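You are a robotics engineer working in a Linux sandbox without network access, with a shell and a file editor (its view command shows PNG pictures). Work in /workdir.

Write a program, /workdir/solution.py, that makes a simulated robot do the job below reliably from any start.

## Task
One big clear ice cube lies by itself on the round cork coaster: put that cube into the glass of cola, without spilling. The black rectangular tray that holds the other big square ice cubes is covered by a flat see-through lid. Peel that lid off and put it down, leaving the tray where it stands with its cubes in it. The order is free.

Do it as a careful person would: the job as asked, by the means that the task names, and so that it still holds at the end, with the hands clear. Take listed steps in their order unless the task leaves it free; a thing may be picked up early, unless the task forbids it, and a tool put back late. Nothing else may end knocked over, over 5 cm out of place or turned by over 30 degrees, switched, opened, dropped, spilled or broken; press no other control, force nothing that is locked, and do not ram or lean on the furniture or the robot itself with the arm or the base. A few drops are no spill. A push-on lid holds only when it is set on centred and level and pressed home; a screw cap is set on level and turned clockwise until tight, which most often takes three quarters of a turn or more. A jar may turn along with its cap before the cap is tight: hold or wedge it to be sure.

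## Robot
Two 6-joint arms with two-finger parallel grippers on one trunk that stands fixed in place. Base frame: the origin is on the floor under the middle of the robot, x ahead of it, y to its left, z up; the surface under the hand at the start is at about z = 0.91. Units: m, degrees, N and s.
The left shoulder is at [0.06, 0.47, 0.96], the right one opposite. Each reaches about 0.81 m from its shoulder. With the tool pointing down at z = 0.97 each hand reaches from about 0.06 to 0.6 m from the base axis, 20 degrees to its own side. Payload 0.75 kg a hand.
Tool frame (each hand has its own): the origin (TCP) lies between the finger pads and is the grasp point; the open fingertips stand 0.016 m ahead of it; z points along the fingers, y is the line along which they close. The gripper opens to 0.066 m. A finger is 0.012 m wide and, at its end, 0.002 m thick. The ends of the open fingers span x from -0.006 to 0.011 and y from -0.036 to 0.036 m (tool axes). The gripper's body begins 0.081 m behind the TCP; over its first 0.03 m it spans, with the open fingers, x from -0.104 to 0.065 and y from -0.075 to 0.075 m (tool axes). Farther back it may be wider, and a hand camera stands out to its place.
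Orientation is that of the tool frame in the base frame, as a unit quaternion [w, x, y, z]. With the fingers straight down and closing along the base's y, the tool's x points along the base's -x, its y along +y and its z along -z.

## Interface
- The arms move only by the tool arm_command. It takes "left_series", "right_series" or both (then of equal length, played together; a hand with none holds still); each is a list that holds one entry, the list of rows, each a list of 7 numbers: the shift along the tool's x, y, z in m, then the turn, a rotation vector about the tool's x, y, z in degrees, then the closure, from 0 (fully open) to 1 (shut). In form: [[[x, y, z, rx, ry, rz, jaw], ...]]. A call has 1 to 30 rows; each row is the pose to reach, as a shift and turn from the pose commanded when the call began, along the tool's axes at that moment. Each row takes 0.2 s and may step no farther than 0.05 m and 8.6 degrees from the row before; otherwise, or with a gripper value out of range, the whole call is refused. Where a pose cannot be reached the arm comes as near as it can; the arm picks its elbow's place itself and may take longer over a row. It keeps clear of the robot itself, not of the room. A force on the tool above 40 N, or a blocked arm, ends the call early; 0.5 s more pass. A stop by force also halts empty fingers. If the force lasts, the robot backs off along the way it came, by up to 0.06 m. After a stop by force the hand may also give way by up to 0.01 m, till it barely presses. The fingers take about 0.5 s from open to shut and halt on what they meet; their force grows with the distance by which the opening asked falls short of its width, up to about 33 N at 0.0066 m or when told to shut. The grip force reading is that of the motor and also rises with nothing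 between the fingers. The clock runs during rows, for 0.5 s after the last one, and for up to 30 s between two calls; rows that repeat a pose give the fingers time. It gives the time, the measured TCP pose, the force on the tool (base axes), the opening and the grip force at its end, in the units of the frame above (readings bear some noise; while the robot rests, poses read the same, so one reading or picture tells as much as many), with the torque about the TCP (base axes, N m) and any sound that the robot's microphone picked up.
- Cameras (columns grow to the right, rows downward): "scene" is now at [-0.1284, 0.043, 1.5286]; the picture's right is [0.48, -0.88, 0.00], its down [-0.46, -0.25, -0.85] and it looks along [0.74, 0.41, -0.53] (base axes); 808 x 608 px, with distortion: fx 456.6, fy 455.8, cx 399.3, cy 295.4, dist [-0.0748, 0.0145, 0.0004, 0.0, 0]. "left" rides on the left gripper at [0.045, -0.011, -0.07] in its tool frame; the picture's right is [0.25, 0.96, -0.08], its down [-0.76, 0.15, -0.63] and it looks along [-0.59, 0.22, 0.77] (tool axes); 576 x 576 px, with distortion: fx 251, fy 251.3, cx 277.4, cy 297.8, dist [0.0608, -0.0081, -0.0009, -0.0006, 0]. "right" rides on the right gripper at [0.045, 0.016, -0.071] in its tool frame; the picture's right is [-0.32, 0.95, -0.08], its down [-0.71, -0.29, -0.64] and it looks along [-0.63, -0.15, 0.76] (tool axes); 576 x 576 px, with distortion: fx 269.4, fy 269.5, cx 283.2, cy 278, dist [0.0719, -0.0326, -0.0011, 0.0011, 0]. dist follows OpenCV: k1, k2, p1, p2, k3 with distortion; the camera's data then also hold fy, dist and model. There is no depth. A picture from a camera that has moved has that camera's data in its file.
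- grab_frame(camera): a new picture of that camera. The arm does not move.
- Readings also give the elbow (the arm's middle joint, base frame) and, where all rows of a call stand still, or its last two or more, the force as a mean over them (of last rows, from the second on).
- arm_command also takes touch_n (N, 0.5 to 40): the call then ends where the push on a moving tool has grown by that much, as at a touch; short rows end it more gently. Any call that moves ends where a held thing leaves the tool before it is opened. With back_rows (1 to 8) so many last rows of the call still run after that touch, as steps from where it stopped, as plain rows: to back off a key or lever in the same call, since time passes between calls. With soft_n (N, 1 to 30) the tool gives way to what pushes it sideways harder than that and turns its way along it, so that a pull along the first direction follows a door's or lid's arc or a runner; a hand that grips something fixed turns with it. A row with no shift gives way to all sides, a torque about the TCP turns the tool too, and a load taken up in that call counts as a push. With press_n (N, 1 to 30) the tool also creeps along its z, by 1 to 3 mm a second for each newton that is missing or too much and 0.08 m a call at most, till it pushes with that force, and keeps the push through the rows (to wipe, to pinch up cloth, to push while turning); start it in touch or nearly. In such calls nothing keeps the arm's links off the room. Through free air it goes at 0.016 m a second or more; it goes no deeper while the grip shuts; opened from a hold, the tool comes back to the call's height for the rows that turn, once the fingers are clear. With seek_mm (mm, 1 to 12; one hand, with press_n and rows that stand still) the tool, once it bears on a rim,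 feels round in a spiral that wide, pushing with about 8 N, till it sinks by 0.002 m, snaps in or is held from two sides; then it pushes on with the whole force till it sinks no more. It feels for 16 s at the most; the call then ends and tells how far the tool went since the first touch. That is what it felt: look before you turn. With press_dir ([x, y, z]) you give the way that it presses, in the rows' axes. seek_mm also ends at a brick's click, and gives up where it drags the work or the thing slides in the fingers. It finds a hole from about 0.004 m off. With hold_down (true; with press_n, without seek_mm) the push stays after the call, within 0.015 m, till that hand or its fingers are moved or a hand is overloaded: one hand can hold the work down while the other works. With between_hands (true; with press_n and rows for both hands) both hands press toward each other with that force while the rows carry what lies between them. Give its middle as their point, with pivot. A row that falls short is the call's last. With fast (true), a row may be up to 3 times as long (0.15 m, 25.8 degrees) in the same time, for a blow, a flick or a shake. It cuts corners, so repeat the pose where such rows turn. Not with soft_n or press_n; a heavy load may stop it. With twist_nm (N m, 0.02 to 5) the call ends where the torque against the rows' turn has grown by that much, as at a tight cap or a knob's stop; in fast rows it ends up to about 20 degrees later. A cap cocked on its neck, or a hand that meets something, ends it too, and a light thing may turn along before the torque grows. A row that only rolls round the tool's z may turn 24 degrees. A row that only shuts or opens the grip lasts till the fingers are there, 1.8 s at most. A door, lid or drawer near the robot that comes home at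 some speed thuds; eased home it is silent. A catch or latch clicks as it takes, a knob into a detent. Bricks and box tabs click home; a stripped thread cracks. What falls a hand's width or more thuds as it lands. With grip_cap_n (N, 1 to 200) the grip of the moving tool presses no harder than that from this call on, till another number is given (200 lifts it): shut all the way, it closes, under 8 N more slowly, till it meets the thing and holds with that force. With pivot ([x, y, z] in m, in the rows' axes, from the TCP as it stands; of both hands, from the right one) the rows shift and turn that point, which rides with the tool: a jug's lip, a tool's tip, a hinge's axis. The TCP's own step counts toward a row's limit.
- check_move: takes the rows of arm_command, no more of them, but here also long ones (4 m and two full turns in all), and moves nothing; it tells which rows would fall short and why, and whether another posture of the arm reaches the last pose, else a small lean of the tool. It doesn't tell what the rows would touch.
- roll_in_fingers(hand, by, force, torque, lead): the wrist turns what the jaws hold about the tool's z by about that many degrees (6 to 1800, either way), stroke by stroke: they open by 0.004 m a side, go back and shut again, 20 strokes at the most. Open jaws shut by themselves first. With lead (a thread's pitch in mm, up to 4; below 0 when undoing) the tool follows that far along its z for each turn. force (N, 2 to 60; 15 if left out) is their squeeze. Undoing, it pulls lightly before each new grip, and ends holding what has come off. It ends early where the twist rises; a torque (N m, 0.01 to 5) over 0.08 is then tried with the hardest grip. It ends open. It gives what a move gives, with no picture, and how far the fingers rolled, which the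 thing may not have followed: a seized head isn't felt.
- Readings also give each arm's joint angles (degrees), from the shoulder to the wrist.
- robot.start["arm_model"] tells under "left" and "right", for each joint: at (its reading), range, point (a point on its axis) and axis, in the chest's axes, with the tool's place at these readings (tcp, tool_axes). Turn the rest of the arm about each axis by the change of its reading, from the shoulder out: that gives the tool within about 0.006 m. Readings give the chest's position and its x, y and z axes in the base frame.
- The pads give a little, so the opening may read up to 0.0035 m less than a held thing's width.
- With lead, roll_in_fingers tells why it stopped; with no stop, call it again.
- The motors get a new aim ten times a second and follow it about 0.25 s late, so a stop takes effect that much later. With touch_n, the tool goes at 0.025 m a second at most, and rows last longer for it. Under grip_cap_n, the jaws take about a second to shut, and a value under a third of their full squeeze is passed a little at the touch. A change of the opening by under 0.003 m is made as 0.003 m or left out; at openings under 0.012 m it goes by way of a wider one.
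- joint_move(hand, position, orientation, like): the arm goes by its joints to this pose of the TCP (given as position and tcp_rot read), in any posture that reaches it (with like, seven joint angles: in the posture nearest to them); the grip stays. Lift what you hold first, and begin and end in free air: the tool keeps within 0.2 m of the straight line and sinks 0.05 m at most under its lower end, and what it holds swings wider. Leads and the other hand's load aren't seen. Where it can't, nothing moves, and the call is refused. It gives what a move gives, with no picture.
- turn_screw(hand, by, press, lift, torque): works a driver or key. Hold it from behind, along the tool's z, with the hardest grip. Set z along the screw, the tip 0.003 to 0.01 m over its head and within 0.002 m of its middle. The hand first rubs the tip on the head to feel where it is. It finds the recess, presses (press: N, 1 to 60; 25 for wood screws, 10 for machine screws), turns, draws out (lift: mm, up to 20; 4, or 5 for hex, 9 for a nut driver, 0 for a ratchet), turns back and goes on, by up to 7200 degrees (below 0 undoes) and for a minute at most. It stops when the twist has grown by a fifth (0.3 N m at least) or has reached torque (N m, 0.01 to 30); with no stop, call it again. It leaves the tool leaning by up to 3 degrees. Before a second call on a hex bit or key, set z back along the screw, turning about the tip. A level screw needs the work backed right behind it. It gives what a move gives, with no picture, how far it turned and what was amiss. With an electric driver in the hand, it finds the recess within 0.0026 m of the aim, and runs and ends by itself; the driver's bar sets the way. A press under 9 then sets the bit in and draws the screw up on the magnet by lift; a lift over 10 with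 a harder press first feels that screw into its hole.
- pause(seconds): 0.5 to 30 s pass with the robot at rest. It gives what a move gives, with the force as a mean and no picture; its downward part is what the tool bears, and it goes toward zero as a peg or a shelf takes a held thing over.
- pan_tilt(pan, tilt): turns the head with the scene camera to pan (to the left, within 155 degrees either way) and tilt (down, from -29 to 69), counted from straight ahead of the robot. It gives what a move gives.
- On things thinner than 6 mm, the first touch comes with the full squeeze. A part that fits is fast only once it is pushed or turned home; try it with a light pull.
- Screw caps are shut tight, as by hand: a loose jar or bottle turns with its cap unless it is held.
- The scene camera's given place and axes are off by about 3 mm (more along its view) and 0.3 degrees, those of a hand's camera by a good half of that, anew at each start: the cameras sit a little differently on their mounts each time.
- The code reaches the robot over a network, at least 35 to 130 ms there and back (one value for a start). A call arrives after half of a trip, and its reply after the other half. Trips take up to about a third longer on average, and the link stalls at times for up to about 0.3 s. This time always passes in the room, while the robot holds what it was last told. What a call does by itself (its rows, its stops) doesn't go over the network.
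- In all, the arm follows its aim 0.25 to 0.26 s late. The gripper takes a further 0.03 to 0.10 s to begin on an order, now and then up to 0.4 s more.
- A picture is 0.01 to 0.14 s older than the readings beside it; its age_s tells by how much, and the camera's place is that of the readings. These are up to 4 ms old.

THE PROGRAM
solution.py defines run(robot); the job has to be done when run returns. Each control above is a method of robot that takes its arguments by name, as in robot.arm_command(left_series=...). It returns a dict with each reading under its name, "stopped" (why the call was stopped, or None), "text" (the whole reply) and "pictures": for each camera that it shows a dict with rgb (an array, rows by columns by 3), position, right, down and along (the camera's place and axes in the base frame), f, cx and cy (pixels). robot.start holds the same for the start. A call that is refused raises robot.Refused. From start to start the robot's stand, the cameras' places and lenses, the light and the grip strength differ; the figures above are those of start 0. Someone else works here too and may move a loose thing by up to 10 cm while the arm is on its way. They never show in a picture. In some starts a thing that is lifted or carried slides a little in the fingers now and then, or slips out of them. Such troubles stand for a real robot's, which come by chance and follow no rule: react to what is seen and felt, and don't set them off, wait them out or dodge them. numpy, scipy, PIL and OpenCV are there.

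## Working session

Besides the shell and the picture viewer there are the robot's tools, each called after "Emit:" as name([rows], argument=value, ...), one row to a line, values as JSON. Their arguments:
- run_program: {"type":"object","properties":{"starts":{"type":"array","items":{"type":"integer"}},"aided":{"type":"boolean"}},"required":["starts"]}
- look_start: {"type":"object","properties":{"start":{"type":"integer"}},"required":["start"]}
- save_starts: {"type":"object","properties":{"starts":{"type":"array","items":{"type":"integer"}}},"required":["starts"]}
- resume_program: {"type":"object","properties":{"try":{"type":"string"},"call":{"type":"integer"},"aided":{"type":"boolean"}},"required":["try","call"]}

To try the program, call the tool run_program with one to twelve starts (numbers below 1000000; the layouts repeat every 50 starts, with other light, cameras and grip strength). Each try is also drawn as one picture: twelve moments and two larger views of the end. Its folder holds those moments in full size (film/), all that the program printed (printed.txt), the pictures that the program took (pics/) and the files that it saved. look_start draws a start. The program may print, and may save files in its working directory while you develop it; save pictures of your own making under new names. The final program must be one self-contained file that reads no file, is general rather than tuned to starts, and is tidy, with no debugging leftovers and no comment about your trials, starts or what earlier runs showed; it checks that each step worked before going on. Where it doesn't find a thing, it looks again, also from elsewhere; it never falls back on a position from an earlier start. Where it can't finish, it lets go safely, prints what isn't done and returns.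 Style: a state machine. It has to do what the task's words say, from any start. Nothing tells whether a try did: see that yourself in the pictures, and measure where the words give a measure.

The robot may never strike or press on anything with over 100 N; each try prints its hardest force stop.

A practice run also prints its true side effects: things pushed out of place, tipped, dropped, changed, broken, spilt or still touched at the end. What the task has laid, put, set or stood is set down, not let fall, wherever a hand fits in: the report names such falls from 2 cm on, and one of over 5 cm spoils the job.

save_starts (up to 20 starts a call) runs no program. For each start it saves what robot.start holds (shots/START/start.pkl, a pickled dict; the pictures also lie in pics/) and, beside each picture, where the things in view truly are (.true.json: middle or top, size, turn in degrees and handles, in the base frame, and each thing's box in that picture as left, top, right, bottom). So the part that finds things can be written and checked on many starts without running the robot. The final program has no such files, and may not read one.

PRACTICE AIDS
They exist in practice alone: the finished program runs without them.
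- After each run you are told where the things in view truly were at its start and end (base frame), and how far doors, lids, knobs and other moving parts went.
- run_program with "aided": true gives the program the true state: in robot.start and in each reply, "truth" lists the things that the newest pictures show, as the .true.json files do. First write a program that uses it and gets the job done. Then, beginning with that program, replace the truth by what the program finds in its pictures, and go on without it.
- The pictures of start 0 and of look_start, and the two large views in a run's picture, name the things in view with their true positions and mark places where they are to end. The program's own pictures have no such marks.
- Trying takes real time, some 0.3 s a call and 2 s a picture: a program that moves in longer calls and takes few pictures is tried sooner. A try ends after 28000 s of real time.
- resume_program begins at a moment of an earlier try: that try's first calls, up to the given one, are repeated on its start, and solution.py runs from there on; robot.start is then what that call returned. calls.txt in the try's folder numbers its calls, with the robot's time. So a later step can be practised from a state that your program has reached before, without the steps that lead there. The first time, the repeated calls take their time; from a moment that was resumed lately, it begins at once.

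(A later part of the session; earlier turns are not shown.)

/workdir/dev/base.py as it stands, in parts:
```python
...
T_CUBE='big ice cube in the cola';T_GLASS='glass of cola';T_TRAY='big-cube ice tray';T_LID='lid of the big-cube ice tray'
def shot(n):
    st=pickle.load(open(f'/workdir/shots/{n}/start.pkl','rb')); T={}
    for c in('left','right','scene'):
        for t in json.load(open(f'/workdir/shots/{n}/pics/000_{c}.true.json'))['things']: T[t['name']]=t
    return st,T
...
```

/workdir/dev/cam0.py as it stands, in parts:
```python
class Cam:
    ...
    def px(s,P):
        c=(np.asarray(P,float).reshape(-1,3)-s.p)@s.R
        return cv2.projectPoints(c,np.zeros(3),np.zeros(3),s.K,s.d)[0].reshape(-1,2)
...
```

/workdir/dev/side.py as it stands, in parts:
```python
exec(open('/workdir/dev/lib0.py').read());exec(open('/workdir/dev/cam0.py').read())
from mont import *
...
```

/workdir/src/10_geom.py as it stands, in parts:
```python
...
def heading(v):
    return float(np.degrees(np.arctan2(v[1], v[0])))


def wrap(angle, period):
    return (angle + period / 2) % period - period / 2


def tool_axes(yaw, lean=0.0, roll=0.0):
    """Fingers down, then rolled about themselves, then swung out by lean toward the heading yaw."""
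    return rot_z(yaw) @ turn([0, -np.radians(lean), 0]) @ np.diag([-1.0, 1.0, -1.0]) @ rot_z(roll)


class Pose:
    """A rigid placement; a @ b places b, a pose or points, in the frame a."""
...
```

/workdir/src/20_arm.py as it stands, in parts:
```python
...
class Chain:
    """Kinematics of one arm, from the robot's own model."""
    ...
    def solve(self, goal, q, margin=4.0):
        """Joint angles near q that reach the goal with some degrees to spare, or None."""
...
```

```bash
cd /workdir && ls && ls src dev && cat src/00_head.py src/10_geom.py src/20_arm.py
```

```text
dev
pics
runs
shots
solution.py
src
start0
summ.py
dev:
arm1.py
b.sh
base.py
cam0.py
crop.py
devx.py
e1.py
e10.py
e11.py
e12.py
e13.py
e14.py
e15.py
e16.py
e17.py
e18.py
e2.py
e3.py
e4.py
e5.py
e6.py
e7.py
e8.py
e9.py
kin0.py
lib0.py
lidx.py
mont.py
side.py
t1.py
t2.py
t3.py
t4.py
t5.py
t6.py

src:
00_head.py
10_geom.py
20_arm.py
"""Puts the ice cube from the coaster into the cola and peels the lid off the ice tray."""
import cv2
import numpy as np
from scipy import ndimage
from scipy.spatial.transform import Rotation


# ---------------------------------------------------------------- geometry

UP = np.array([0.0, 0.0, 1.0])


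def vec(*values):
    return np.array(values, float)


def unit(v):
    return v / (np.linalg.norm(v, axis=-1, keepdims=True) + 1e-12)


def turn(rotvec):
    """Rotation matrix of a rotation vector in radians."""
    return cv2.Rodrigues(np.array(rotvec, float).reshape(3, 1))[0]


def rotvec_of(matrix):
    return Rotation.from_matrix(matrix).as_rotvec()


def rot_z(degrees):
    return turn([0, 0, np.radians(degrees)])


def orthonormal(matrix):
    u, _, vt = np.linalg.svd(np.array(matrix, float))
    return u @ vt


def heading(v):
    return float(np.degrees(np.arctan2(v[1], v[0])))


def wrap(angle, period):
    return (angle + period / 2) % period - period / 2


def tool_axes(yaw, lean=0.0, roll=0.0):
    """Fingers down, then rolled about themselves, then swung out by lean toward the heading yaw."""
    return rot_z(yaw) @ turn([0, -np.radians(lean), 0]) @ np.diag([-1.0, 1.0, -1.0]) @ rot_z(roll)


class Pose:
    """A rigid placement; a @ b places b, a pose or points, in the frame a."""

    def __init__(self, p=(0, 0, 0), R=None):
        self.p = np.array(p, float)
        self.R = np.eye(3) if R is None else R

    def __matmul__(self, other):
        if isinstance(other, Pose):
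            return Pose(self.p + self.R @ other.p, self.R @ other.R)
        return np.asarray(other, float) @ self.R.T + self.p

    def inv(self):
        return Pose(-self.R.T @ self.p, self.R.T)

    def shifted(self, by):
        return Pose(self.p + by, self.R)

    def toward(self, other, share):
        return Pose(self.p + share * (other.p - self.p), turn(share * rotvec_of(other.R @ self.R.T)) @ self.R)

    def distance(self, other):
        """Metres and degrees between two poses."""
        return np.linalg.norm(other.p - self.p), np.degrees(np.linalg.norm(rotvec_of(other.R @ self.R.T)))


# ---------------------------------------------------------------- the arm

class Setback(Exception):
    """A step did not work."""


class Chain:
    """Kinematics of one arm, from the robot's own model."""

    def __init__(self, start, hand):
        model = start["arm_model"][hand]
        chest = Pose(start["chest position"], np.array(start["chest axes"], float).T)
        self.joints = [i for i, (low, high) in enumerate(model["range"]) if high > low]
        self.rest = np.radians(model["at"])[self.joints]
        self.limits = np.radians(model["range"])[self.joints]
        self.points = chest @ np.array(model["point"])[self.joints]
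        self.axes = unit(np.array(model["axis"])[self.joints] @ chest.R.T)
        self.tool = chest @ Pose(model["tcp"], orthonormal(np.array(model["tool_axes"]).T))
        self.shoulder = self.points[1]

    def frames(self, q):
        """The tool's pose and each joint's point and axis."""
        link, points, axes = Pose(), [], []
        for axis, point, angle in zip(self.axes, self.points, q - self.rest):
            points.append(link @ point)
            axes.append(link.R @ axis)
            R = turn(axis * angle)
            link = link @ Pose(point - R @ point, R)
        return link @ self.tool, np.array(points), np.array(axes)

    def pose(self, q):
        return self.frames(q)[0]

    def solve(self, goal, q, margin=4.0):
        """Joint angles near q that reach the goal with some degrees to spare, or None."""
        q = np.array(q, float)
        for _ in range(40):
            tool, points, axes = self.frames(q)
            miss = np.r_[goal.p - tool.p, rotvec_of(goal.R @ tool.R.T)]
            if np.abs(miss).max() < 2e-5:
                room = np.minimum(q - self.limits[:, 0], self.limits[:, 1] - q)
                return q if np.degrees(room.min()) >= margin else None
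            J = np.r_[np.cross(axes, tool.p - points).T, axes.T]
            step = np.linalg.solve(J.T @ J + 1e-6 * np.eye(6), J.T @ miss)
            q += step * min(1.0, 0.4 / np.abs(step).max())
        return None


class Arm:
    """Moves one hand along straight lines, leading each joint by its sag and friction."""

    def __init__(self, robot, hand):
        self.robot, self.hand = robot, hand
        self.chain = Chain(robot.start, hand)
        self.reading = robot.start
        self.opening = min(self.gap, MAX_GAP)
        self.forget_commands()

    @property
    def pose(self):
        w, x, y, z = self.reading[self.hand + "_tcp_rot"]
        return Pose(self.reading[self.hand + "_position"], Rotation.from_quat([x, y, z, w]).as_matrix())

    @property
    def gap(self):
        return self.reading[self.hand + "_finger_gap"]

    @property
    def angles(self):
        coarse = np.radians(self.reading[self.hand + "_joint angles"])[self.chain.joints]
        fine = self.chain.solve(self.pose, coarse, margin=-5)
        return fine if fine is not None and np.abs(fine - coarse).max() < 0.02 else coarse

    @property
    def aim(self):
        return self.chain.pose(self.q)

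    def forget_commands(self):
        self.q = self.angles
        self.commanded = self.pose
        self.slack = np.zeros(6)
        self.trim = np.zeros(6)

    def lead(self, q, slack):
        """How far the command has to be ahead of the joints; slack is -1..1 within their friction."""
        points = self.chain.frames(q)[1]
        load = (points[2] - points[1]) @ unit((points[4] - points[1]) * [1, 1, 0])
        sag = vec(0, -0.82 - 3.3 * load, -0.45, 0, 0, 0)
        friction = vec(0.15, 0.8 + 2.2 * load, 0.42, 0.13, 0.22, 0.15)
        return np.radians(sag + friction * slack)

    def plan(self, goals, step=0.025, q=None):
        """Joint angles row by row through the goals, or None where the arm cannot follow."""
        q = self.q if q is None else q
        here, path = self.chain.pose(q), []
        for goal in goals:
            metres, degrees = here.distance(goal)
            count = int(max(1, np.ceil(metres / step), np.ceil(degrees / 5)))
            for i in range(1, count + 1):
                nxt = self.chain.solve(here.toward(goal, i / count), q)
                if nxt is None or np.abs(nxt - q).max() > 1.0:
                    return None
                parts = int(max(1, np.ceil(np.abs(nxt - q).max() / 0.14)))
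                path += [q + (nxt - q) * k / parts for k in range(1, parts + 1)]
                q = nxt
            here = goal
        return path

    def follow(self, path, opening=None, rest=2, **options):
        """Runs a path of joint angles; opening is one gap or one for each row."""
        gaps = np.broadcast_to(self.opening if opening is None else opening, len(path))
        path, gaps = list(path) + [path[-1]] * rest, list(gaps) + [gaps[-1]] * rest
        rows, last = [], self.commanded
        for i, q in enumerate(path):
            ahead = path[min(i + 1, len(path) - 1)] - self.q
            self.slack = np.clip(self.slack + np.degrees(ahead) / 0.2, -1, 1)
            self.q = q
            pose = self.chain.pose(q + self.trim + self.lead(q, self.slack))
            metres, degrees = last.distance(pose)
            parts = int(max(1, np.ceil(metres / 0.048), np.ceil(degrees / 7.5)))
            rows += [(last.toward(pose, k / parts), gaps[i]) for k in range(1, parts + 1)]
            last = pose
        while rows:
            count = min(30, len(rows))
            while count > 1 and max(self.commanded.distance(pose)[1] for pose, _ in rows[:count]) > 80:
                count -= 1
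            self.send(rows[:count], **options)
            rows = rows[count:]

    def send(self, rows, **options):
        origin, series = self.commanded.inv(), []
        for pose, gap in rows:
            step = origin @ pose
            closure = np.clip(1 - gap / MAX_GAP, 0, 1)
            series.append([float(v) for v in (*step.p, *np.degrees(rotvec_of(step.R)), closure)])
        self.reading = self.robot.arm_command(**{self.hand + "_series": [series]}, **options)
        self.commanded, self.opening = rows[-1]
        metres, degrees = self.pose.distance(self.commanded)
        if self.reading["stopped"] or metres > 0.07 or degrees > 12:
            self.forget_commands()
            raise Setback(f"the {self.hand} arm was stopped: {self.reading['stopped'] or 'it fell short'}")

    def move(self, *goals, step=0.025, **options):
        path = self.plan(goals, step)
        if path is None:
            raise Setback(f"the {self.hand} arm cannot reach {goals[-1].p.round(3)}")
        self.follow(path, **options)

    def jump(self, goal, q):
        """Goes by the joints, through free air, to a pose in the posture q."""
        commanded = self.chain.pose(q + self.lead(q, 0))
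        x, y, z, w = (float(v) for v in Rotation.from_matrix(commanded.R).as_quat())
        like = np.zeros(len(self.reading[self.hand + "_joint angles"]))
        like[self.chain.joints] = np.degrees(q)
        self.reading = self.robot.joint_move(hand=self.hand, position=commanded.p.tolist(),
                                             orientation=[w, x, y, z], like=like.tolist())
        self.forget_commands()
        if self.reading["stopped"]:
            raise Setback(f"the {self.hand} arm was stopped: {self.reading['stopped']}")
        self.commanded = commanded
        self.slack = np.clip((q - self.q) / (self.lead(q, 1) - self.lead(q, 0)), -1, 1)

    def grip(self, opening, rows=4, **options):
        self.send([(self.commanded, opening)] * rows, **options)
```

```bash
cd /workdir && cat dev/base.py dev/devx.py dev/lidx.py dev/e18.py dev/b.sh dev/cam0.py
```

```text
import sys,pickle,json
for f in ('00_head','10_geom','20_arm'): exec(open(f'/workdir/src/{f}.py').read())
np.set_printoptions(precision=4, suppress=True, linewidth=170)
MAX_GAP=0.066
T_CUBE='big ice cube in the cola';T_GLASS='glass of cola';T_TRAY='big-cube ice tray';T_LID='lid of the big-cube ice tray'
def shot(n):
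    st=pickle.load(open(f'/workdir/shots/{n}/start.pkl','rb')); T={}
    for c in('left','right','scene'):
        for t in json.load(open(f'/workdir/shots/{n}/pics/000_{c}.true.json'))['things']: T[t['name']]=t
    return st,T
class Fake:
    def __init__(s,st): s.start=st
import pickle, os, re, json
np.set_printoptions(precision=4, suppress=True, linewidth=160)
MAX_GAP=0.066
T_CUBE='big ice cube in the cola';T_GLASS='glass of cola';T_TRAY='big-cube ice tray';T_LID='lid of the big-cube ice tray'
class Spy:
    """wraps robot, logs pictures and truth"""
    def __init__(s,robot):
        s.r=robot; s.start=robot.start; s.Refused=robot.Refused; s.log=[]; s.truth={}; s.last=robot.start; s.tag=''
        s.note(robot.start); s.n=int(re.search(r'start(\d+)',os.getcwd())[1]); s.T0=dict(s.truth)
    def note(s,rep):
        for t in rep.get('truth') or []: s.truth[t['name']]=t
        if 'left_position' in rep: s.last=rep
        for cam,pic in rep.get('pictures',{}).items():
            s.log.append(dict(tag=s.tag,cam=cam,pic=pic,read={k:v for k,v in s.last.items() if k not in('pictures','truth','text')},truth=dict(s.truth)))
        return rep
    def __getattr__(s,name):
        f=getattr(s.r,name)
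        return lambda **kw: s.note(f(**kw))
    def shot(s,cam,tag=''):
        s.tag=tag; return s.grab_frame(camera=cam)
    def save(s): pickle.dump(s.log,open('log.pkl','wb'))
class X:
    def __init__(s,robot):
        s.r=Spy(robot); s.a=Arm(s.r,'left'); s.b=Arm(s.r,'right'); s.T=s.r.truth
        t=s.T[T_TRAY]; s.ty=t['yaw']; s.F=Pose(np.array(t['centre'])+[0,0,.0255],rot_z(s.ty))
        s.a.jump(None,s.a.q); s.off=np.zeros(3)
    def tip(s): return s.F.inv()@(s.a.pose@[0,-s.a.gap/2,0.016])-s.off
    def loc(s,n):
        t=s.T[n]; return (s.F.inv()@t['centre']*1000).round(0),t['yaw']-s.ty,t['tilt'],((np.array(t['foot_top_z'])-s.F.p[2])*1000).round()
    def say(s,t):
        f=lambda v:' '.join(f'{x:.0f}' for x in np.ravel(v))
        a,b=s.loc(T_TRAY),s.loc(T_LID)
        print(f"{t:10s} tip {f(s.tip()*1000)} g{s.a.gap*1000:.1f} | tray {f(a[0])} y{a[1]:.0f} t{a[2]} | lid {f(b[0])} y{b[1]:.0f} t{b[2]} [{f(b[3])}] F {f(s.a.reading['left_ft_force'])}",file=open('say.txt','a'))
        if 'sound' in s.a.reading['text'].lower() or s.a.reading.get('sound'): print('   SOUND',s.a.reading['text'][-200:],file=open('say.txt','a'))
    def lean_for(s,x,z,want):
        for l in range(int(want),60,2):
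            if s.a.plan([s.at(x,z,l,0)]) is not None and s.a.plan([s.at(x,z,l-2,0)]) is not None: return l
        return 60
    y0=0; yaw0=0
    def at(s,x,z,lean,g,y=0,yaw=0,roll=0):
        y+=s.y0; yaw+=s.yaw0
        R=tool_axes(yaw,lean,90+roll); return s.F@Pose(vec(x,y,z)+s.off-R@[0,-g/2,.016],R)
    def to(s,x,z,lean,g,y=0,yaw=0,roll=0,**kw): s.a.move(s.at(x,z,lean,g,y,yaw,roll),opening=g,**kw)
    def observer(s):
        s.b.move(s.F@Pose((-0.03,-0.25,0.16),tool_axes(70,60,0)),s.F@Pose((-0.01,-0.15,0.10),tool_axes(75,65,-45)))
    def side(s,tag): s.r.shot('right',tag)
    def catch(s,g=0.03,L=55,verbose=False):
        s.to(-.14,.08,L,g); s.to(-.115,-.015,L,g)
        for x in np.arange(-0.106,-0.04,0.003):
            s.to(x,-.015,L,g)
            if s.loc(T_TRAY)[0][0]>0.5: break
        s.off[0]=x-(-.079+s.loc(T_TRAY)[0][0]/1000); x=-.0805+s.loc(T_TRAY)[0][0]/1000
        for z in np.arange(-.012,.04,.003):
            s.to(x,z,L,g,step=.0015)
            if verbose: s.say('rise')
            if s.loc(T_LID)[3][1]>13 and s.loc(T_TRAY)[2]<1: break
        s.off[2]=z-(s.loc(T_LID)[3][1]/1000-.008)
        s.off[0]+=s.loc(T_TRAY)[0][0]/1000
        s.say(f'caught off {s.off}')
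def run(robot):
    s=X(robot); a=s.a; k=s.r.n//50
    L,wig={1:(50,0),2:(30,0),3:(50,1),4:(30,1)}[k]
    def d_piv():
        t=np.radians(s.loc(T_LID)[2]); z=85*np.sin(t)+3.5*np.cos(t)+s.loc(T_LID)[3][0]-(s.loc(T_TRAY)[0][2]+25)
        return z/max(np.sin(t),.05)
    lift=lambda: s.loc(T_TRAY)[0][2]+25
    def stage(x,z,free,name):
        t0=None
        for i in range(40):
            if free(): break
            if lift()<3: z+=.003; s.to(x,z,L,0,step=.0015)
            else:
                if t0 is None: t0=a.reading['time']; s.say(name+' up')
                if wig: a.move(*[s.at(x,z,L,0,y=y) for y in (.005,-.005,.005,-.005,0)],step=.004)
                else: a.reading=s.r.pause(seconds=3)
        s.say(f"{name} {'free' if free() else 'STUCK'} after {0 if t0 is None else a.reading['time']-t0:.0f}s")
    try:
        s.catch()
        s.to(-.067,.010,55,.03,step=.003)
        s.to(-.066,.016,55,0,rest=4); s.say('shut')
        x1=-.020-.0003*L
        s.to(-.058,.03,55,0,step=.003); s.to(-.047,.038,(55+L)/2,0,step=.003); s.to(x1,.04,L,0,step=.003); s.say('arc')
        stage(x1,.04,lambda: s.loc(T_LID)[2]-s.loc(T_TRAY)[2]>7,'S1')
        s.to(0,.062,L,0,step=.003); s.say('arc2')
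        stage(0,.062,lambda: d_piv()>40,'S2')
        for x,z,l in ((15,90,55),(30,105,60),(40,120,65),(45,135,70),(45,160,70)):
            s.to(x/1e3,z/1e3,l,0,step=.004); s.say(f'L{l}')
    except Setback as e: s.say(str(e)[:70])
    finally: s.r.save()
cd /workdir; cat src/00_head.py dev/devx.py src/10_geom.py src/20_arm.py dev/lidx.py dev/$1 > solution.py
class Cam:
    def __init__(s,pic):
        s.rgb=pic['rgb']; s.p=np.array(pic['position'],float)
        R=np.array([pic['right'],pic['down'],pic['along']],float).T
        u,_,vt=np.linalg.svd(R); s.R=u@vt
        s.K=np.array([[pic['f'],0,pic['cx']],[0,pic.get('fy',pic['f']),pic['cy']],[0,0,1.]]); s.d=np.array(pic.get('dist',np.zeros(5)),float)
    def px(s,P):
        c=(np.asarray(P,float).reshape(-1,3)-s.p)@s.R
        return cv2.projectPoints(c,np.zeros(3),np.zeros(3),s.K,s.d)[0].reshape(-1,2)
    def rays(s,uv):
        n=cv2.undistortPoints(np.asarray(uv,float).reshape(-1,1,2),s.K,s.d).reshape(-1,2)
        return np.c_[n,np.ones(len(n))]@s.R.T
    def on(s,uv,z):
        r=s.rays(uv); return s.p+r*((z-s.p[2])/r[:,2])[:,None]
def boxedges(c,size,R):
    h=np.array(size)/2; E=[]
    for ax in range(3):
        for a in(-1,1):
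            for b in(-1,1):
                p=np.zeros((12,3)); p[:,ax]=np.linspace(-1,1,12); p[:,(ax+1)%3]=a; p[:,(ax+2)%3]=b
                E.append(np.array(c)+(p*h)@R.T)
    return E
def ring(c,r,n=60):
    t=np.linspace(0,2*np.pi,n); return np.array(c)+r*np.c_[np.cos(t),np.sin(t),0*t]
def draw(im,cam,curves,col,k=1,o=(0,0)):
    for P in curves:
        if (((P-cam.p)@cam.R[:,2])/np.linalg.norm(P-cam.p,axis=1)).min()<0.4: continue
        cv2.polylines(im,[np.round(((cam.px(P)-o+.5)*k-.5)*16).astype(np.int32)],False,col,1,cv2.LINE_AA,4)
```

View /workdir/start0/pics/000_scene.png

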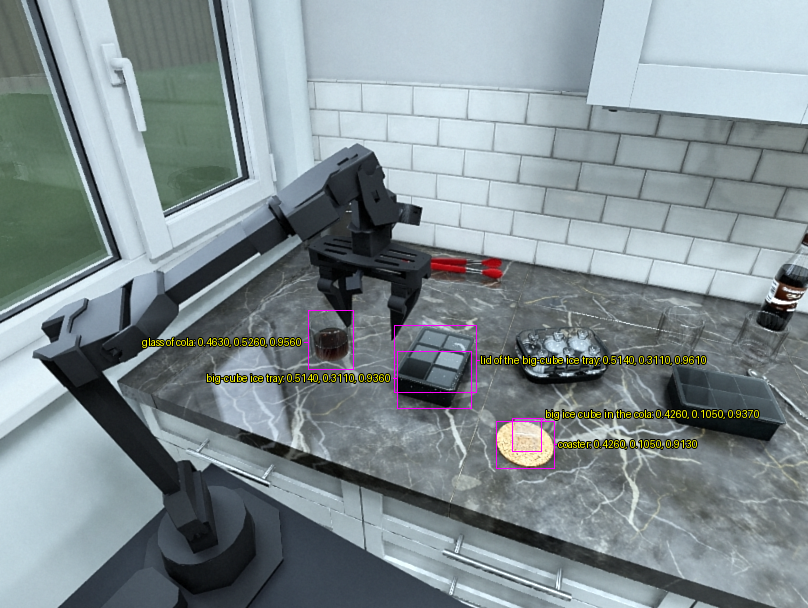

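```bash
cd /workdir && cat > dev/t7.py <<'E'
exec(open('/workdir/dev/base.py').read())
for n in range(38):
    st,T=shot(n)
    def f(k):
        if k not in T: return '-'
        t=T[k]; return f"({t['centre'][0]:.2f},{t['centre'][1]:.2f})y{t.get('yaw',0):.0f}"
    print(n,'cube',f(T_CUBE),'glass',f(T_GLASS),'tray',f(T_TRAY),'L',np.round(st['left_position'],2),st['head pan, tilt'])
st,T=shot(0)
for k,t in T.items(): print(k,{a:b for a,b in t.items() if a not in('name','box')})
E
python3 dev/t7.py
```

```text
0 cube (0.43,0.10)y-68 glass (0.46,0.53)y-66 tray (0.51,0.31)y7 L [0.28 0.31 1.19] [28.7, 32.0]
1 cube (0.43,0.10)y-89 glass (0.45,0.54)y-75 tray (0.53,0.32)y6 L [0.25 0.34 1.22] [24.7, 51.3]
2 cube (0.47,-0.11)y-96 glass (0.51,0.31)y-91 tray (0.57,0.09)y0 L [0.29 0.2  1.18] [13.5, 33.0]
3 cube (0.49,-0.02)y-84 glass (0.61,0.40)y-101 tray (0.63,0.15)y-7 L [0.3  0.29 1.19] [15.2, 40.1]
4 cube (0.39,0.18)y-90 glass (0.46,0.62)y-82 tray (0.51,0.39)y3 L [0.28 0.4  1.18] [31.3, 34.7]
5 cube (0.39,-0.07)y-92 glass (0.43,0.33)y-77 tray (0.50,0.13)y2 L [0.27 0.23 1.18] [23.6, 46.1]
6 cube (0.46,0.07)y-116 glass (0.57,0.49)y-104 tray (0.61,0.26)y-7 L [0.27 0.32 1.2 ] [23.9, 32.9]
7 cube (0.44,-0.08)y-81 glass (0.45,0.31)y-92 tray (0.52,0.12)y6 L [0.27 0.23 1.19] [2.0, 48.8]
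8 cube (0.40,-0.10)y-95 glass (0.46,0.30)y-77 tray (0.51,0.09)y1 L [0.31 0.18 1.19] [20.6, 36.9]
9 cube (0.40,-0.02)y-76 glass (0.47,0.37)y-79 tray (0.50,0.17)y2 L [0.29 0.3  1.19] [16.0, 48.5]
10 cube (0.44,-0.10)y-105 glass (0.54,0.32)y-80 tray (0.57,0.11)y-4 L [0.3  0.18 1.2 ] [11.0, 36.4]
11 cube (0.48,0.05)y-82 glass (0.59,0.45)y-92 tray (0.62,0.24)y-6 L [0.26 0.33 1.2 ] [13.5, 33.0]
12 cube (0.49,0.11)y-69 glass (0.54,0.52)y-71 tray (0.59,0.33)y5 L [0.28 0.31 1.2 ] [10.2, 33.8]
13 cube (0.49,-0.04)y-91 glass (0.60,0.37)y-100 tray (0.62,0.15)y-4 L [0.27 0.23 1.18] [13.4, 43.1]
14 cube (0.45,0.05)y-80 glass (0.53,0.46)y-82 tray (0.57,0.23)y-4 L [0.28 0.31 1.18] [11.2, 47.8]
15 cube (0.41,-0.17)y-85 glass (0.51,0.28)y-78 tray (0.54,0.03)y-5 L [0.26 0.12 1.18] [3.1, 49.8]
16 cube (0.51,0.41)y-33 glass (0.28,0.80)y-49 tray (0.47,0.65)y38 L [0.28 0.32 1.22] [52.2, 41.3]
17 cube (0.40,-0.11)y-92 glass (0.51,0.31)y-104 tray (0.54,0.07)y-6 L [0.26 0.13 1.19] [4.0, 36.4]
18 cube (0.40,-0.05)y-100 glass (0.48,0.36)y-109 tray (0.53,0.14)y-2 L [0.3  0.29 1.19] [18.4, 34.1]
19 cube (0.54,-0.06)y-88 glass (0.54,0.37)y-87 tray (0.63,0.15)y6 L [0.3  0.2  1.19] [23.2, 46.6]
20 cube (0.45,-0.13)y-98 glass (0.49,0.32)y-70 tray (0.55,0.10)y5 L [0.28 0.22 1.19] [-0.2, 52.1]
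21 cube (0.41,-0.08)y-104 glass (0.48,0.32)y-75 tray (0.52,0.12)y1 L [0.27 0.23 1.2 ] [18.6, 40.9]
22 cube (0.43,-0.15)y-105 glass (0.53,0.28)y-105 tray (0.55,0.06)y-1 L [0.27 0.12 1.19] [10.1, 49.6]
23 cube (0.41,-0.03)y-97 glass (0.44,0.37)y-84 tray (0.52,0.16)y3 L [0.27 0.23 1.18] [3.8, 54.5]
24 cube (0.41,-0.16)y-108 glass (0.47,0.26)y-75 tray (0.53,0.04)y-4 L [0.26 0.13 1.18] [-0.3, 54.0]
25 cube (0.38,0.12)y-76 glass (0.42,0.52)y-105 tray (0.49,0.32)y2 L [0.28 0.31 1.19] [36.9, 32.3]
26 cube (0.41,-0.11)y-85 glass (0.52,0.32)y-106 tray (0.54,0.10)y-2 L [0.29 0.21 1.2 ] [14.5, 37.7]
27 cube (0.52,-0.07)y-97 glass (0.53,0.35)y-70 tray (0.62,0.14)y7 L [0.27 0.23 1.18] [1.1, 30.9]
28 cube (0.38,-0.12)y-75 glass (0.47,0.31)y-85 tray (0.52,0.09)y-2 L [0.29 0.2  1.18] [8.8, 40.5]
29 cube (0.41,0.12)y-112 glass (0.48,0.55)y-80 tray (0.53,0.32)y-2 L [0.3  0.41 1.2 ] [32.7, 43.7]
30 cube (0.42,-0.02)y-88 glass (0.45,0.39)y-97 tray (0.53,0.19)y5 L [0.29 0.31 1.18] [14.0, 42.4]
31 cube (0.42,-0.12)y-95 glass (0.54,0.33)y-80 tray (0.56,0.08)y-6 L [0.28 0.22 1.18] [18.4, 36.2]
32 cube (0.44,0.11)y-97 glass (0.55,0.51)y-105 tray (0.58,0.29)y-6 L [0.28 0.31 1.19] [34.9, 36.3]
33 cube (0.43,-0.11)y-103 glass (0.49,0.31)y-87 tray (0.55,0.10)y2 L [0.29 0.2  1.19] [7.3, 38.8]
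34 cube (0.45,0.14)y-97 glass (0.48,0.56)y-65 tray (0.56,0.34)y5 L [0.26 0.39 1.21] [19.8, 33.3]
35 cube (0.40,-0.12)y-90 glass (0.45,0.33)y-94 tray (0.51,0.10)y3 L [0.27 0.23 1.2 ] [7.7, 38.0]
36 cube (0.38,-0.13)y-108 glass (0.46,0.28)y-85 tray (0.51,0.08)y1 L [0.3  0.19 1.2 ] [19.4, 39.6]
37 cube (0.42,-0.08)y-78 glass (0.45,0.35)y-86 tray (0.52,0.12)y4 L [0.3 0.2 1.2] [17.0, 38.5]
big ice cube in the cola {'centre': [0.426, 0.105, 0.937], 'size': [0.041, 0.041, 0.041], 'yaw': -68.0, 'tilt': 0, 'foot_top_z': [0.916, 0.957]}
glass of cola {'centre': [0.463, 0.526, 0.956], 'size': [0.087, 0.087, 0.092], 'yaw': -66.0, 'tilt': 0, 'foot_top_z': [0.91, 1.003]}
big-cube ice tray {'centre': [0.514, 0.311, 0.936], 'size': [0.166, 0.112, 0.051], 'yaw': 7.0, 'tilt': 0, 'foot_top_z': [0.91, 0.961]}
lid of the big-cube ice tray {'centre': [0.514, 0.311, 0.961], 'size': [0.17, 0.116, 0.006], 'yaw': 7.0, 'tilt': 0, 'foot_top_z': [0.958, 0.963]}
coaster {'centre': [0.426, 0.105, 0.913], 'size': [0.095, 0.095, 0.006], 'yaw': -68.0, 'tilt': 0, 'foot_top_z': [0.91, 0.916]}
kitchen scale tare button {'centre': [0.66, -0.563, 0.929], 'handles': [[0.66, -0.563, 0.931]], 'moves': 'slides', 'axis': [0.0, 0.0, -1.0], 'now': -0.0, 'shut_open': [0.0, 0.002]}
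```

```bash
cd /workdir && cat > dev/t8.py <<'E'
exec(open('/workdir/dev/base.py').read()); exec(open('/workdir/dev/cam0.py').read())
ims=[]
for n in map(int,sys.argv[1:]):
    st,T=shot(n); c=Cam(st['pictures']['scene']); z=T[T_TRAY]['foot_top_z'][0]
    xs=np.arange(1.0,0.1,-0.003); ys=np.arange(1.0,-0.5,-0.003)
    X,Y=np.meshgrid(xs,ys,indexing='ij'); P=np.c_[X.ravel(),Y.ravel(),0*X.ravel()+z]
    uv=c.px(P).reshape(*X.shape,2).astype(np.float32)
    im=cv2.remap(c.rgb,uv[...,0],uv[...,1],cv2.INTER_LINEAR)[...,::-1].copy()
    for x in np.arange(.2,1,.1):
        for y in np.arange(-.4,1,.1): cv2.circle(im,(int((1-y)/.003),int((1-x)/.003)),1,(0,255,255),-1)
    cv2.putText(im,str(n),(5,20),0,.7,(0,0,255),2); ims.append(im)
cv2.imwrite('/workdir/pics/z.png',np.vstack([np.hstack(ims[i:i+3]) for i in range(0,len(ims),3)]))
E
python3 dev/t8.py 0 2 3 4 5 15 16 19 36
```

```text
(no output)
```

View /workdir/pics/z.png

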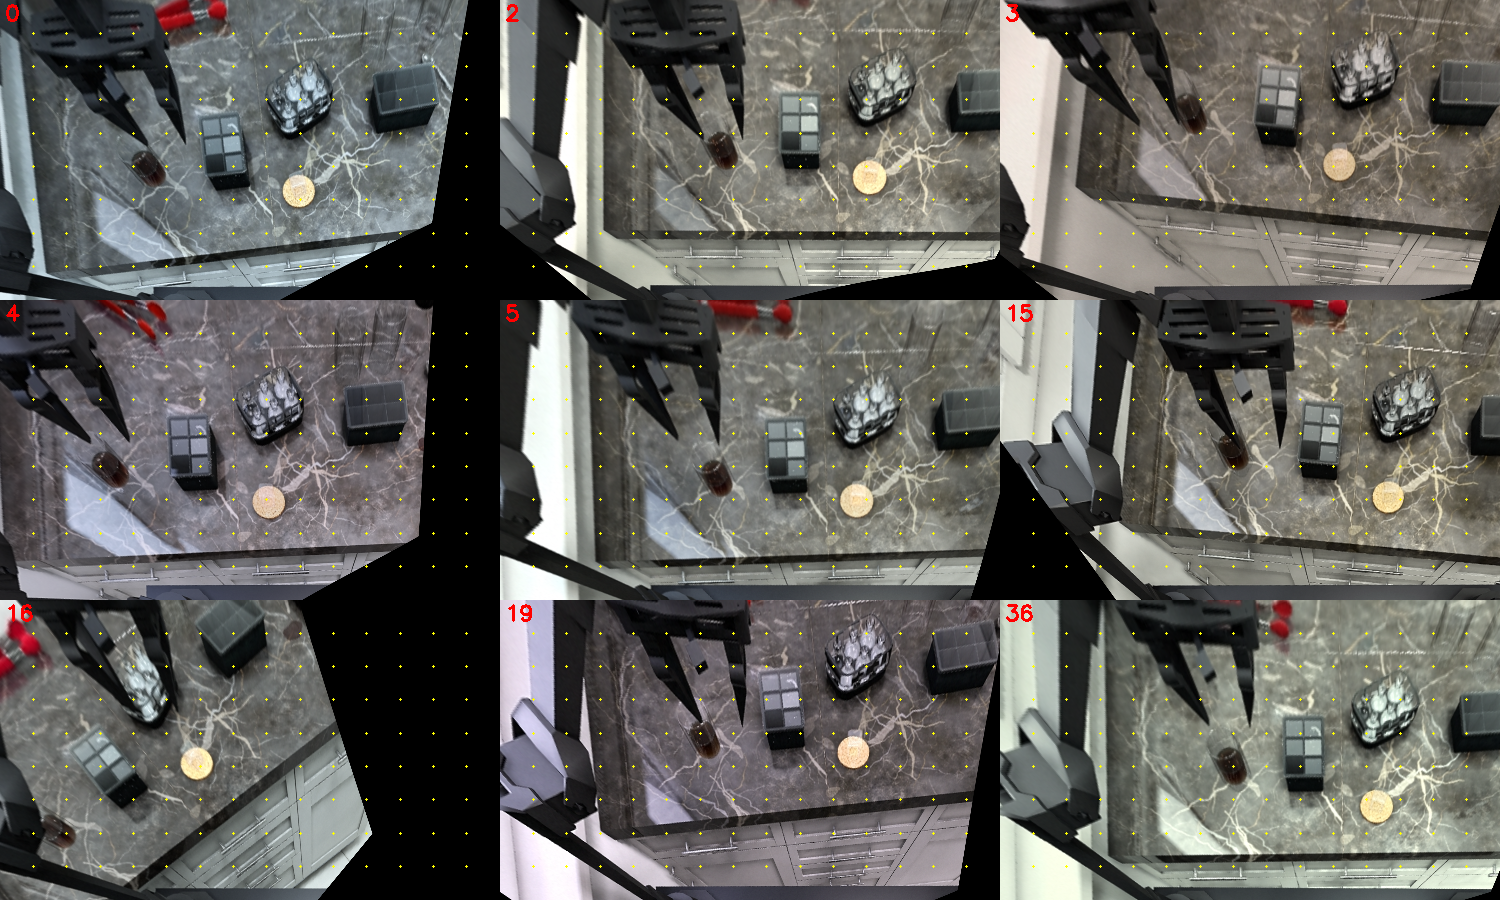

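```bash
cd /workdir && cat > dev/t9.py <<'E'
exec(open('/workdir/dev/base.py').read())
def ik(ch,goal):
    h=heading(goal.p-ch.shoulder)
    for q4,q6 in((0,0),(40,0),(-40,0)):
        q=ch.solve(goal,np.radians([h,35,60,q4,50,q6]))
        if q is not None and abs(q[3])<1.7: return q
for n in range(38):
    st,T=shot(n); out=[]
    c=np.array(T[T_CUBE]['centre']); cy=T[T_CUBE]['yaw']
    for hand in('left','right'):
        ch=Chain(st,hand); h=heading(c-ch.shoulder); r=np.linalg.norm((c-ch.shoulder)[:2]); d=wrap(cy-h,90)
        res=[]
        for yaw in (h,h+d):
            for L in range(0,91,5):
                R=tool_axes(yaw,L); q=ik(ch,Pose(c+[0,0,.012],R))
                if q is not None: break
            res.append(L if q is not None else None)
        out.append(f'{hand} r{r:.2f} d{d:.0f} {res}')
    ch=Chain(st,'left'); g=np.array(T[T_GLASS]['centre']); h=heading(g-ch.shoulder)
    for L in range(0,91,5):
        q=ik(ch,Pose(g+[0,0,.11],tool_axes(h,L)))
        if q is not None: break
    print(n,*out,'glass',L,T[T_CUBE]['size'][0],T[T_GLASS]['size'],T[T_TRAY]['size'],sep=' | ')
print(st['arm_model']['left'])
E
python3 dev/t9.py
```

```text
0 | left r0.52 d-23 [0, 0] | right r0.68 d-36 [30, 40] | glass | 0 | 0.041 | [0.087, 0.087, 0.092] | [0.166, 0.112, 0.051]
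1 | left r0.53 d-44 [0, 0] | right r0.68 d34 [30, 35] | glass | 0 | 0.041 | [0.087, 0.087, 0.092] | [0.166, 0.112, 0.051]
2 | left r0.71 d-41 [40, 55] | right r0.55 d42 [0, 0] | glass | 0 | 0.041 | [0.087, 0.087, 0.092] | [0.166, 0.112, 0.051]
3 | left r0.65 d-36 [25, 30] | right r0.63 d-40 [15, 20] | glass | 10 | 0.041 | [0.087, 0.087, 0.092] | [0.166, 0.112, 0.051]
4 | left r0.44 d41 [0, 0] | right r0.73 d27 [45, 55] | glass | 0 | 0.041 | [0.087, 0.087, 0.092] | [0.166, 0.112, 0.051]
5 | left r0.64 d-34 [20, 20] | right r0.52 d38 [0, 0] | glass | 0 | 0.041 | [0.087, 0.087, 0.092] | [0.166, 0.112, 0.051]
6 | left r0.57 d19 [0, 0] | right r0.67 d11 [30, 30] | glass | 0 | 0.041 | [0.087, 0.087, 0.092] | [0.166, 0.112, 0.051]
7 | left r0.67 d-25 [30, 30] | right r0.54 d-37 [0, 0] | glass | 0 | 0.041 | [0.087, 0.087, 0.092] | [0.166, 0.112, 0.051]
8 | left r0.67 d-36 [30, 35] | right r0.50 d38 [0, 0] | glass | 0 | 0.041 | [0.087, 0.087, 0.092] | [0.166, 0.112, 0.051]
9 | left r0.60 d-21 [10, 10] | right r0.56 d-39 [0, 0] | glass | 0 | 0.041 | [0.087, 0.087, 0.092] | [0.166, 0.112, 0.051]
10 | left r0.69 d41 [35, 45] | right r0.53 d31 [0, 0] | glass | 0 | 0.041 | [0.087, 0.087, 0.092] | [0.166, 0.112, 0.051]
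11 | left r0.59 d-37 [10, 10] | right r0.67 d-43 [30, 40] | glass | 5 | 0.041 | [0.087, 0.087, 0.092] | [0.166, 0.112, 0.051]
12 | left r0.57 d-29 [0, 0] | right r0.72 d-32 [45, 55] | glass | 0 | 0.041 | [0.087, 0.087, 0.092] | [0.166, 0.112, 0.051]
13 | left r0.67 d-41 [30, 35] | right r0.61 d44 [10, 15] | glass | 10 | 0.041 | [0.087, 0.087, 0.092] | [0.166, 0.112, 0.051]
14 | left r0.57 d-33 [0, 0] | right r0.65 d-43 [20, 30] | glass | 0 | 0.041 | [0.087, 0.087, 0.092] | [0.166, 0.112, 0.051]
15 | left r0.72 d-24 [45, 50] | right r0.46 d-36 [0, 0] | glass | 0 | 0.041 | [0.087, 0.087, 0.092] | [0.166, 0.112, 0.051]
16 | left r0.45 d-26 [0, 0] | right r0.99 d-6 [None, None] | glass | 0 | 0.041 | [0.087, 0.087, 0.092] | [0.166, 0.112, 0.051]
17 | left r0.67 d-33 [30, 35] | right r0.50 d42 [0, 0] | glass | 0 | 0.041 | [0.087, 0.087, 0.092] | [0.166, 0.112, 0.051]
18 | left r0.62 d-43 [15, 20] | right r0.53 d29 [0, 0] | glass | 0 | 0.041 | [0.087, 0.087, 0.092] | [0.166, 0.112, 0.051]
19 | left r0.71 d-40 [40, 60] | right r0.63 d-39 [20, 20] | glass | 0 | 0.041 | [0.087, 0.087, 0.092] | [0.166, 0.112, 0.051]
20 | left r0.71 d-41 [40, 60] | right r0.52 d41 [0, 0] | glass | 0 | 0.041 | [0.087, 0.087, 0.092] | [0.166, 0.112, 0.051]
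21 | left r0.66 d44 [25, 35] | right r0.52 d28 [0, 0] | glass | 0 | 0.041 | [0.087, 0.087, 0.092] | [0.166, 0.112, 0.051]
22 | left r0.72 d44 [45, 75] | right r0.49 d34 [0, 0] | glass | 0 | 0.041 | [0.087, 0.087, 0.092] | [0.166, 0.112, 0.051]
23 | left r0.61 d-42 [15, 15] | right r0.56 d32 [0, 0] | glass | 0 | 0.041 | [0.087, 0.087, 0.092] | [0.166, 0.112, 0.051]
24 | left r0.72 d43 [40, 65] | right r0.47 d30 [0, 0] | glass | 0 | 0.041 | [0.087, 0.087, 0.092] | [0.166, 0.112, 0.051]
25 | left r0.47 d-29 [0, 0] | right r0.68 d42 [30, 40] | glass | 0 | 0.041 | [0.087, 0.087, 0.092] | [0.166, 0.112, 0.051]
26 | left r0.68 d-26 [30, 35] | right r0.51 d-41 [0, 0] | glass | 0 | 0.041 | [0.087, 0.087, 0.092] | [0.166, 0.112, 0.051]
27 | left r0.71 d43 [40, 55] | right r0.61 d42 [10, 15] | glass | 0 | 0.041 | [0.087, 0.087, 0.092] | [0.166, 0.112, 0.051]
28 | left r0.67 d-14 [25, 30] | right r0.48 d-33 [0, 0] | glass | 0 | 0.041 | [0.087, 0.087, 0.092] | [0.166, 0.112, 0.051]
29 | left r0.49 d24 [0, 0] | right r0.68 d8 [35, 35] | glass | 0 | 0.041 | [0.087, 0.087, 0.092] | [0.166, 0.112, 0.051]
30 | left r0.61 d-35 [10, 15] | right r0.58 d41 [5, 5] | glass | 0 | 0.041 | [0.087, 0.087, 0.092] | [0.166, 0.112, 0.051]
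31 | left r0.69 d-37 [35, 40] | right r0.51 d41 [0, 0] | glass | 0 | 0.041 | [0.087, 0.087, 0.092] | [0.166, 0.112, 0.051]
32 | left r0.52 d36 [0, 0] | right r0.70 d26 [35, 40] | glass | 0 | 0.041 | [0.087, 0.087, 0.092] | [0.166, 0.112, 0.051]
33 | left r0.69 d44 [35, 50] | right r0.52 d33 [0, 0] | glass | 0 | 0.041 | [0.087, 0.087, 0.092] | [0.166, 0.112, 0.051]
34 | left r0.51 d33 [0, 0] | right r0.73 d26 [45, 50] | glass | 0 | 0.041 | [0.087, 0.087, 0.092] | [0.166, 0.112, 0.051]
35 | left r0.68 d-30 [30, 35] | right r0.49 d44 [0, 0] | glass | 0 | 0.041 | [0.087, 0.087, 0.092] | [0.166, 0.112, 0.051]
36 | left r0.68 d44 [30, 45] | right r0.47 d25 [0, 0] | glass | 0 | 0.041 | [0.087, 0.087, 0.092] | [0.166, 0.112, 0.051]
37 | left r0.66 d-21 [25, 30] | right r0.53 d-35 [0, 0] | glass | 0 | 0.041 | [0.087, 0.087, 0.092] | [0.166, 0.112, 0.051]
{'at': [49.21, 8.19, 0.0, 52.05, -0.01, 120.41, 49.19], 'range': [[-175.0, 175.0], [-104.0, 70.0], [0.0, 0.0], [2.0, 178.0], [-175.0, 175.0], [-105.0, 126.0], [-175.0, 175.0]], 'point': [[0.06, 0.47, -0.0481], [0.06, 0.47, 0.0], [0.06, 0.47, 0.0], [0.1264, 0.393, 0.2885], [0.2398, 0.2616, 0.3877], [0.2965, 0.1959, 0.4374], [0.2958, 0.1968, 0.3327]], 'axis': [[0.0, 0.0, -1.0], [0.7571, 0.6533, 0.0], [0.0, 0.0, 0.0], [0.7571, 0.6533, 0.0], [-0.5671, 0.6572, -0.4964], [0.7571, 0.6533, 0.0001], [0.0073, -0.0086, 0.9999]], 'slides': [False, False, False, False, False, False, False], 'tcp': [0.2951, 0.1976, 0.2377], 'tool_axes': [[-1.0, -0.0005, 0.0065], [-0.0005, 1.0, 0.0086], [-0.0065, 0.0086, -0.9999]]}
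```

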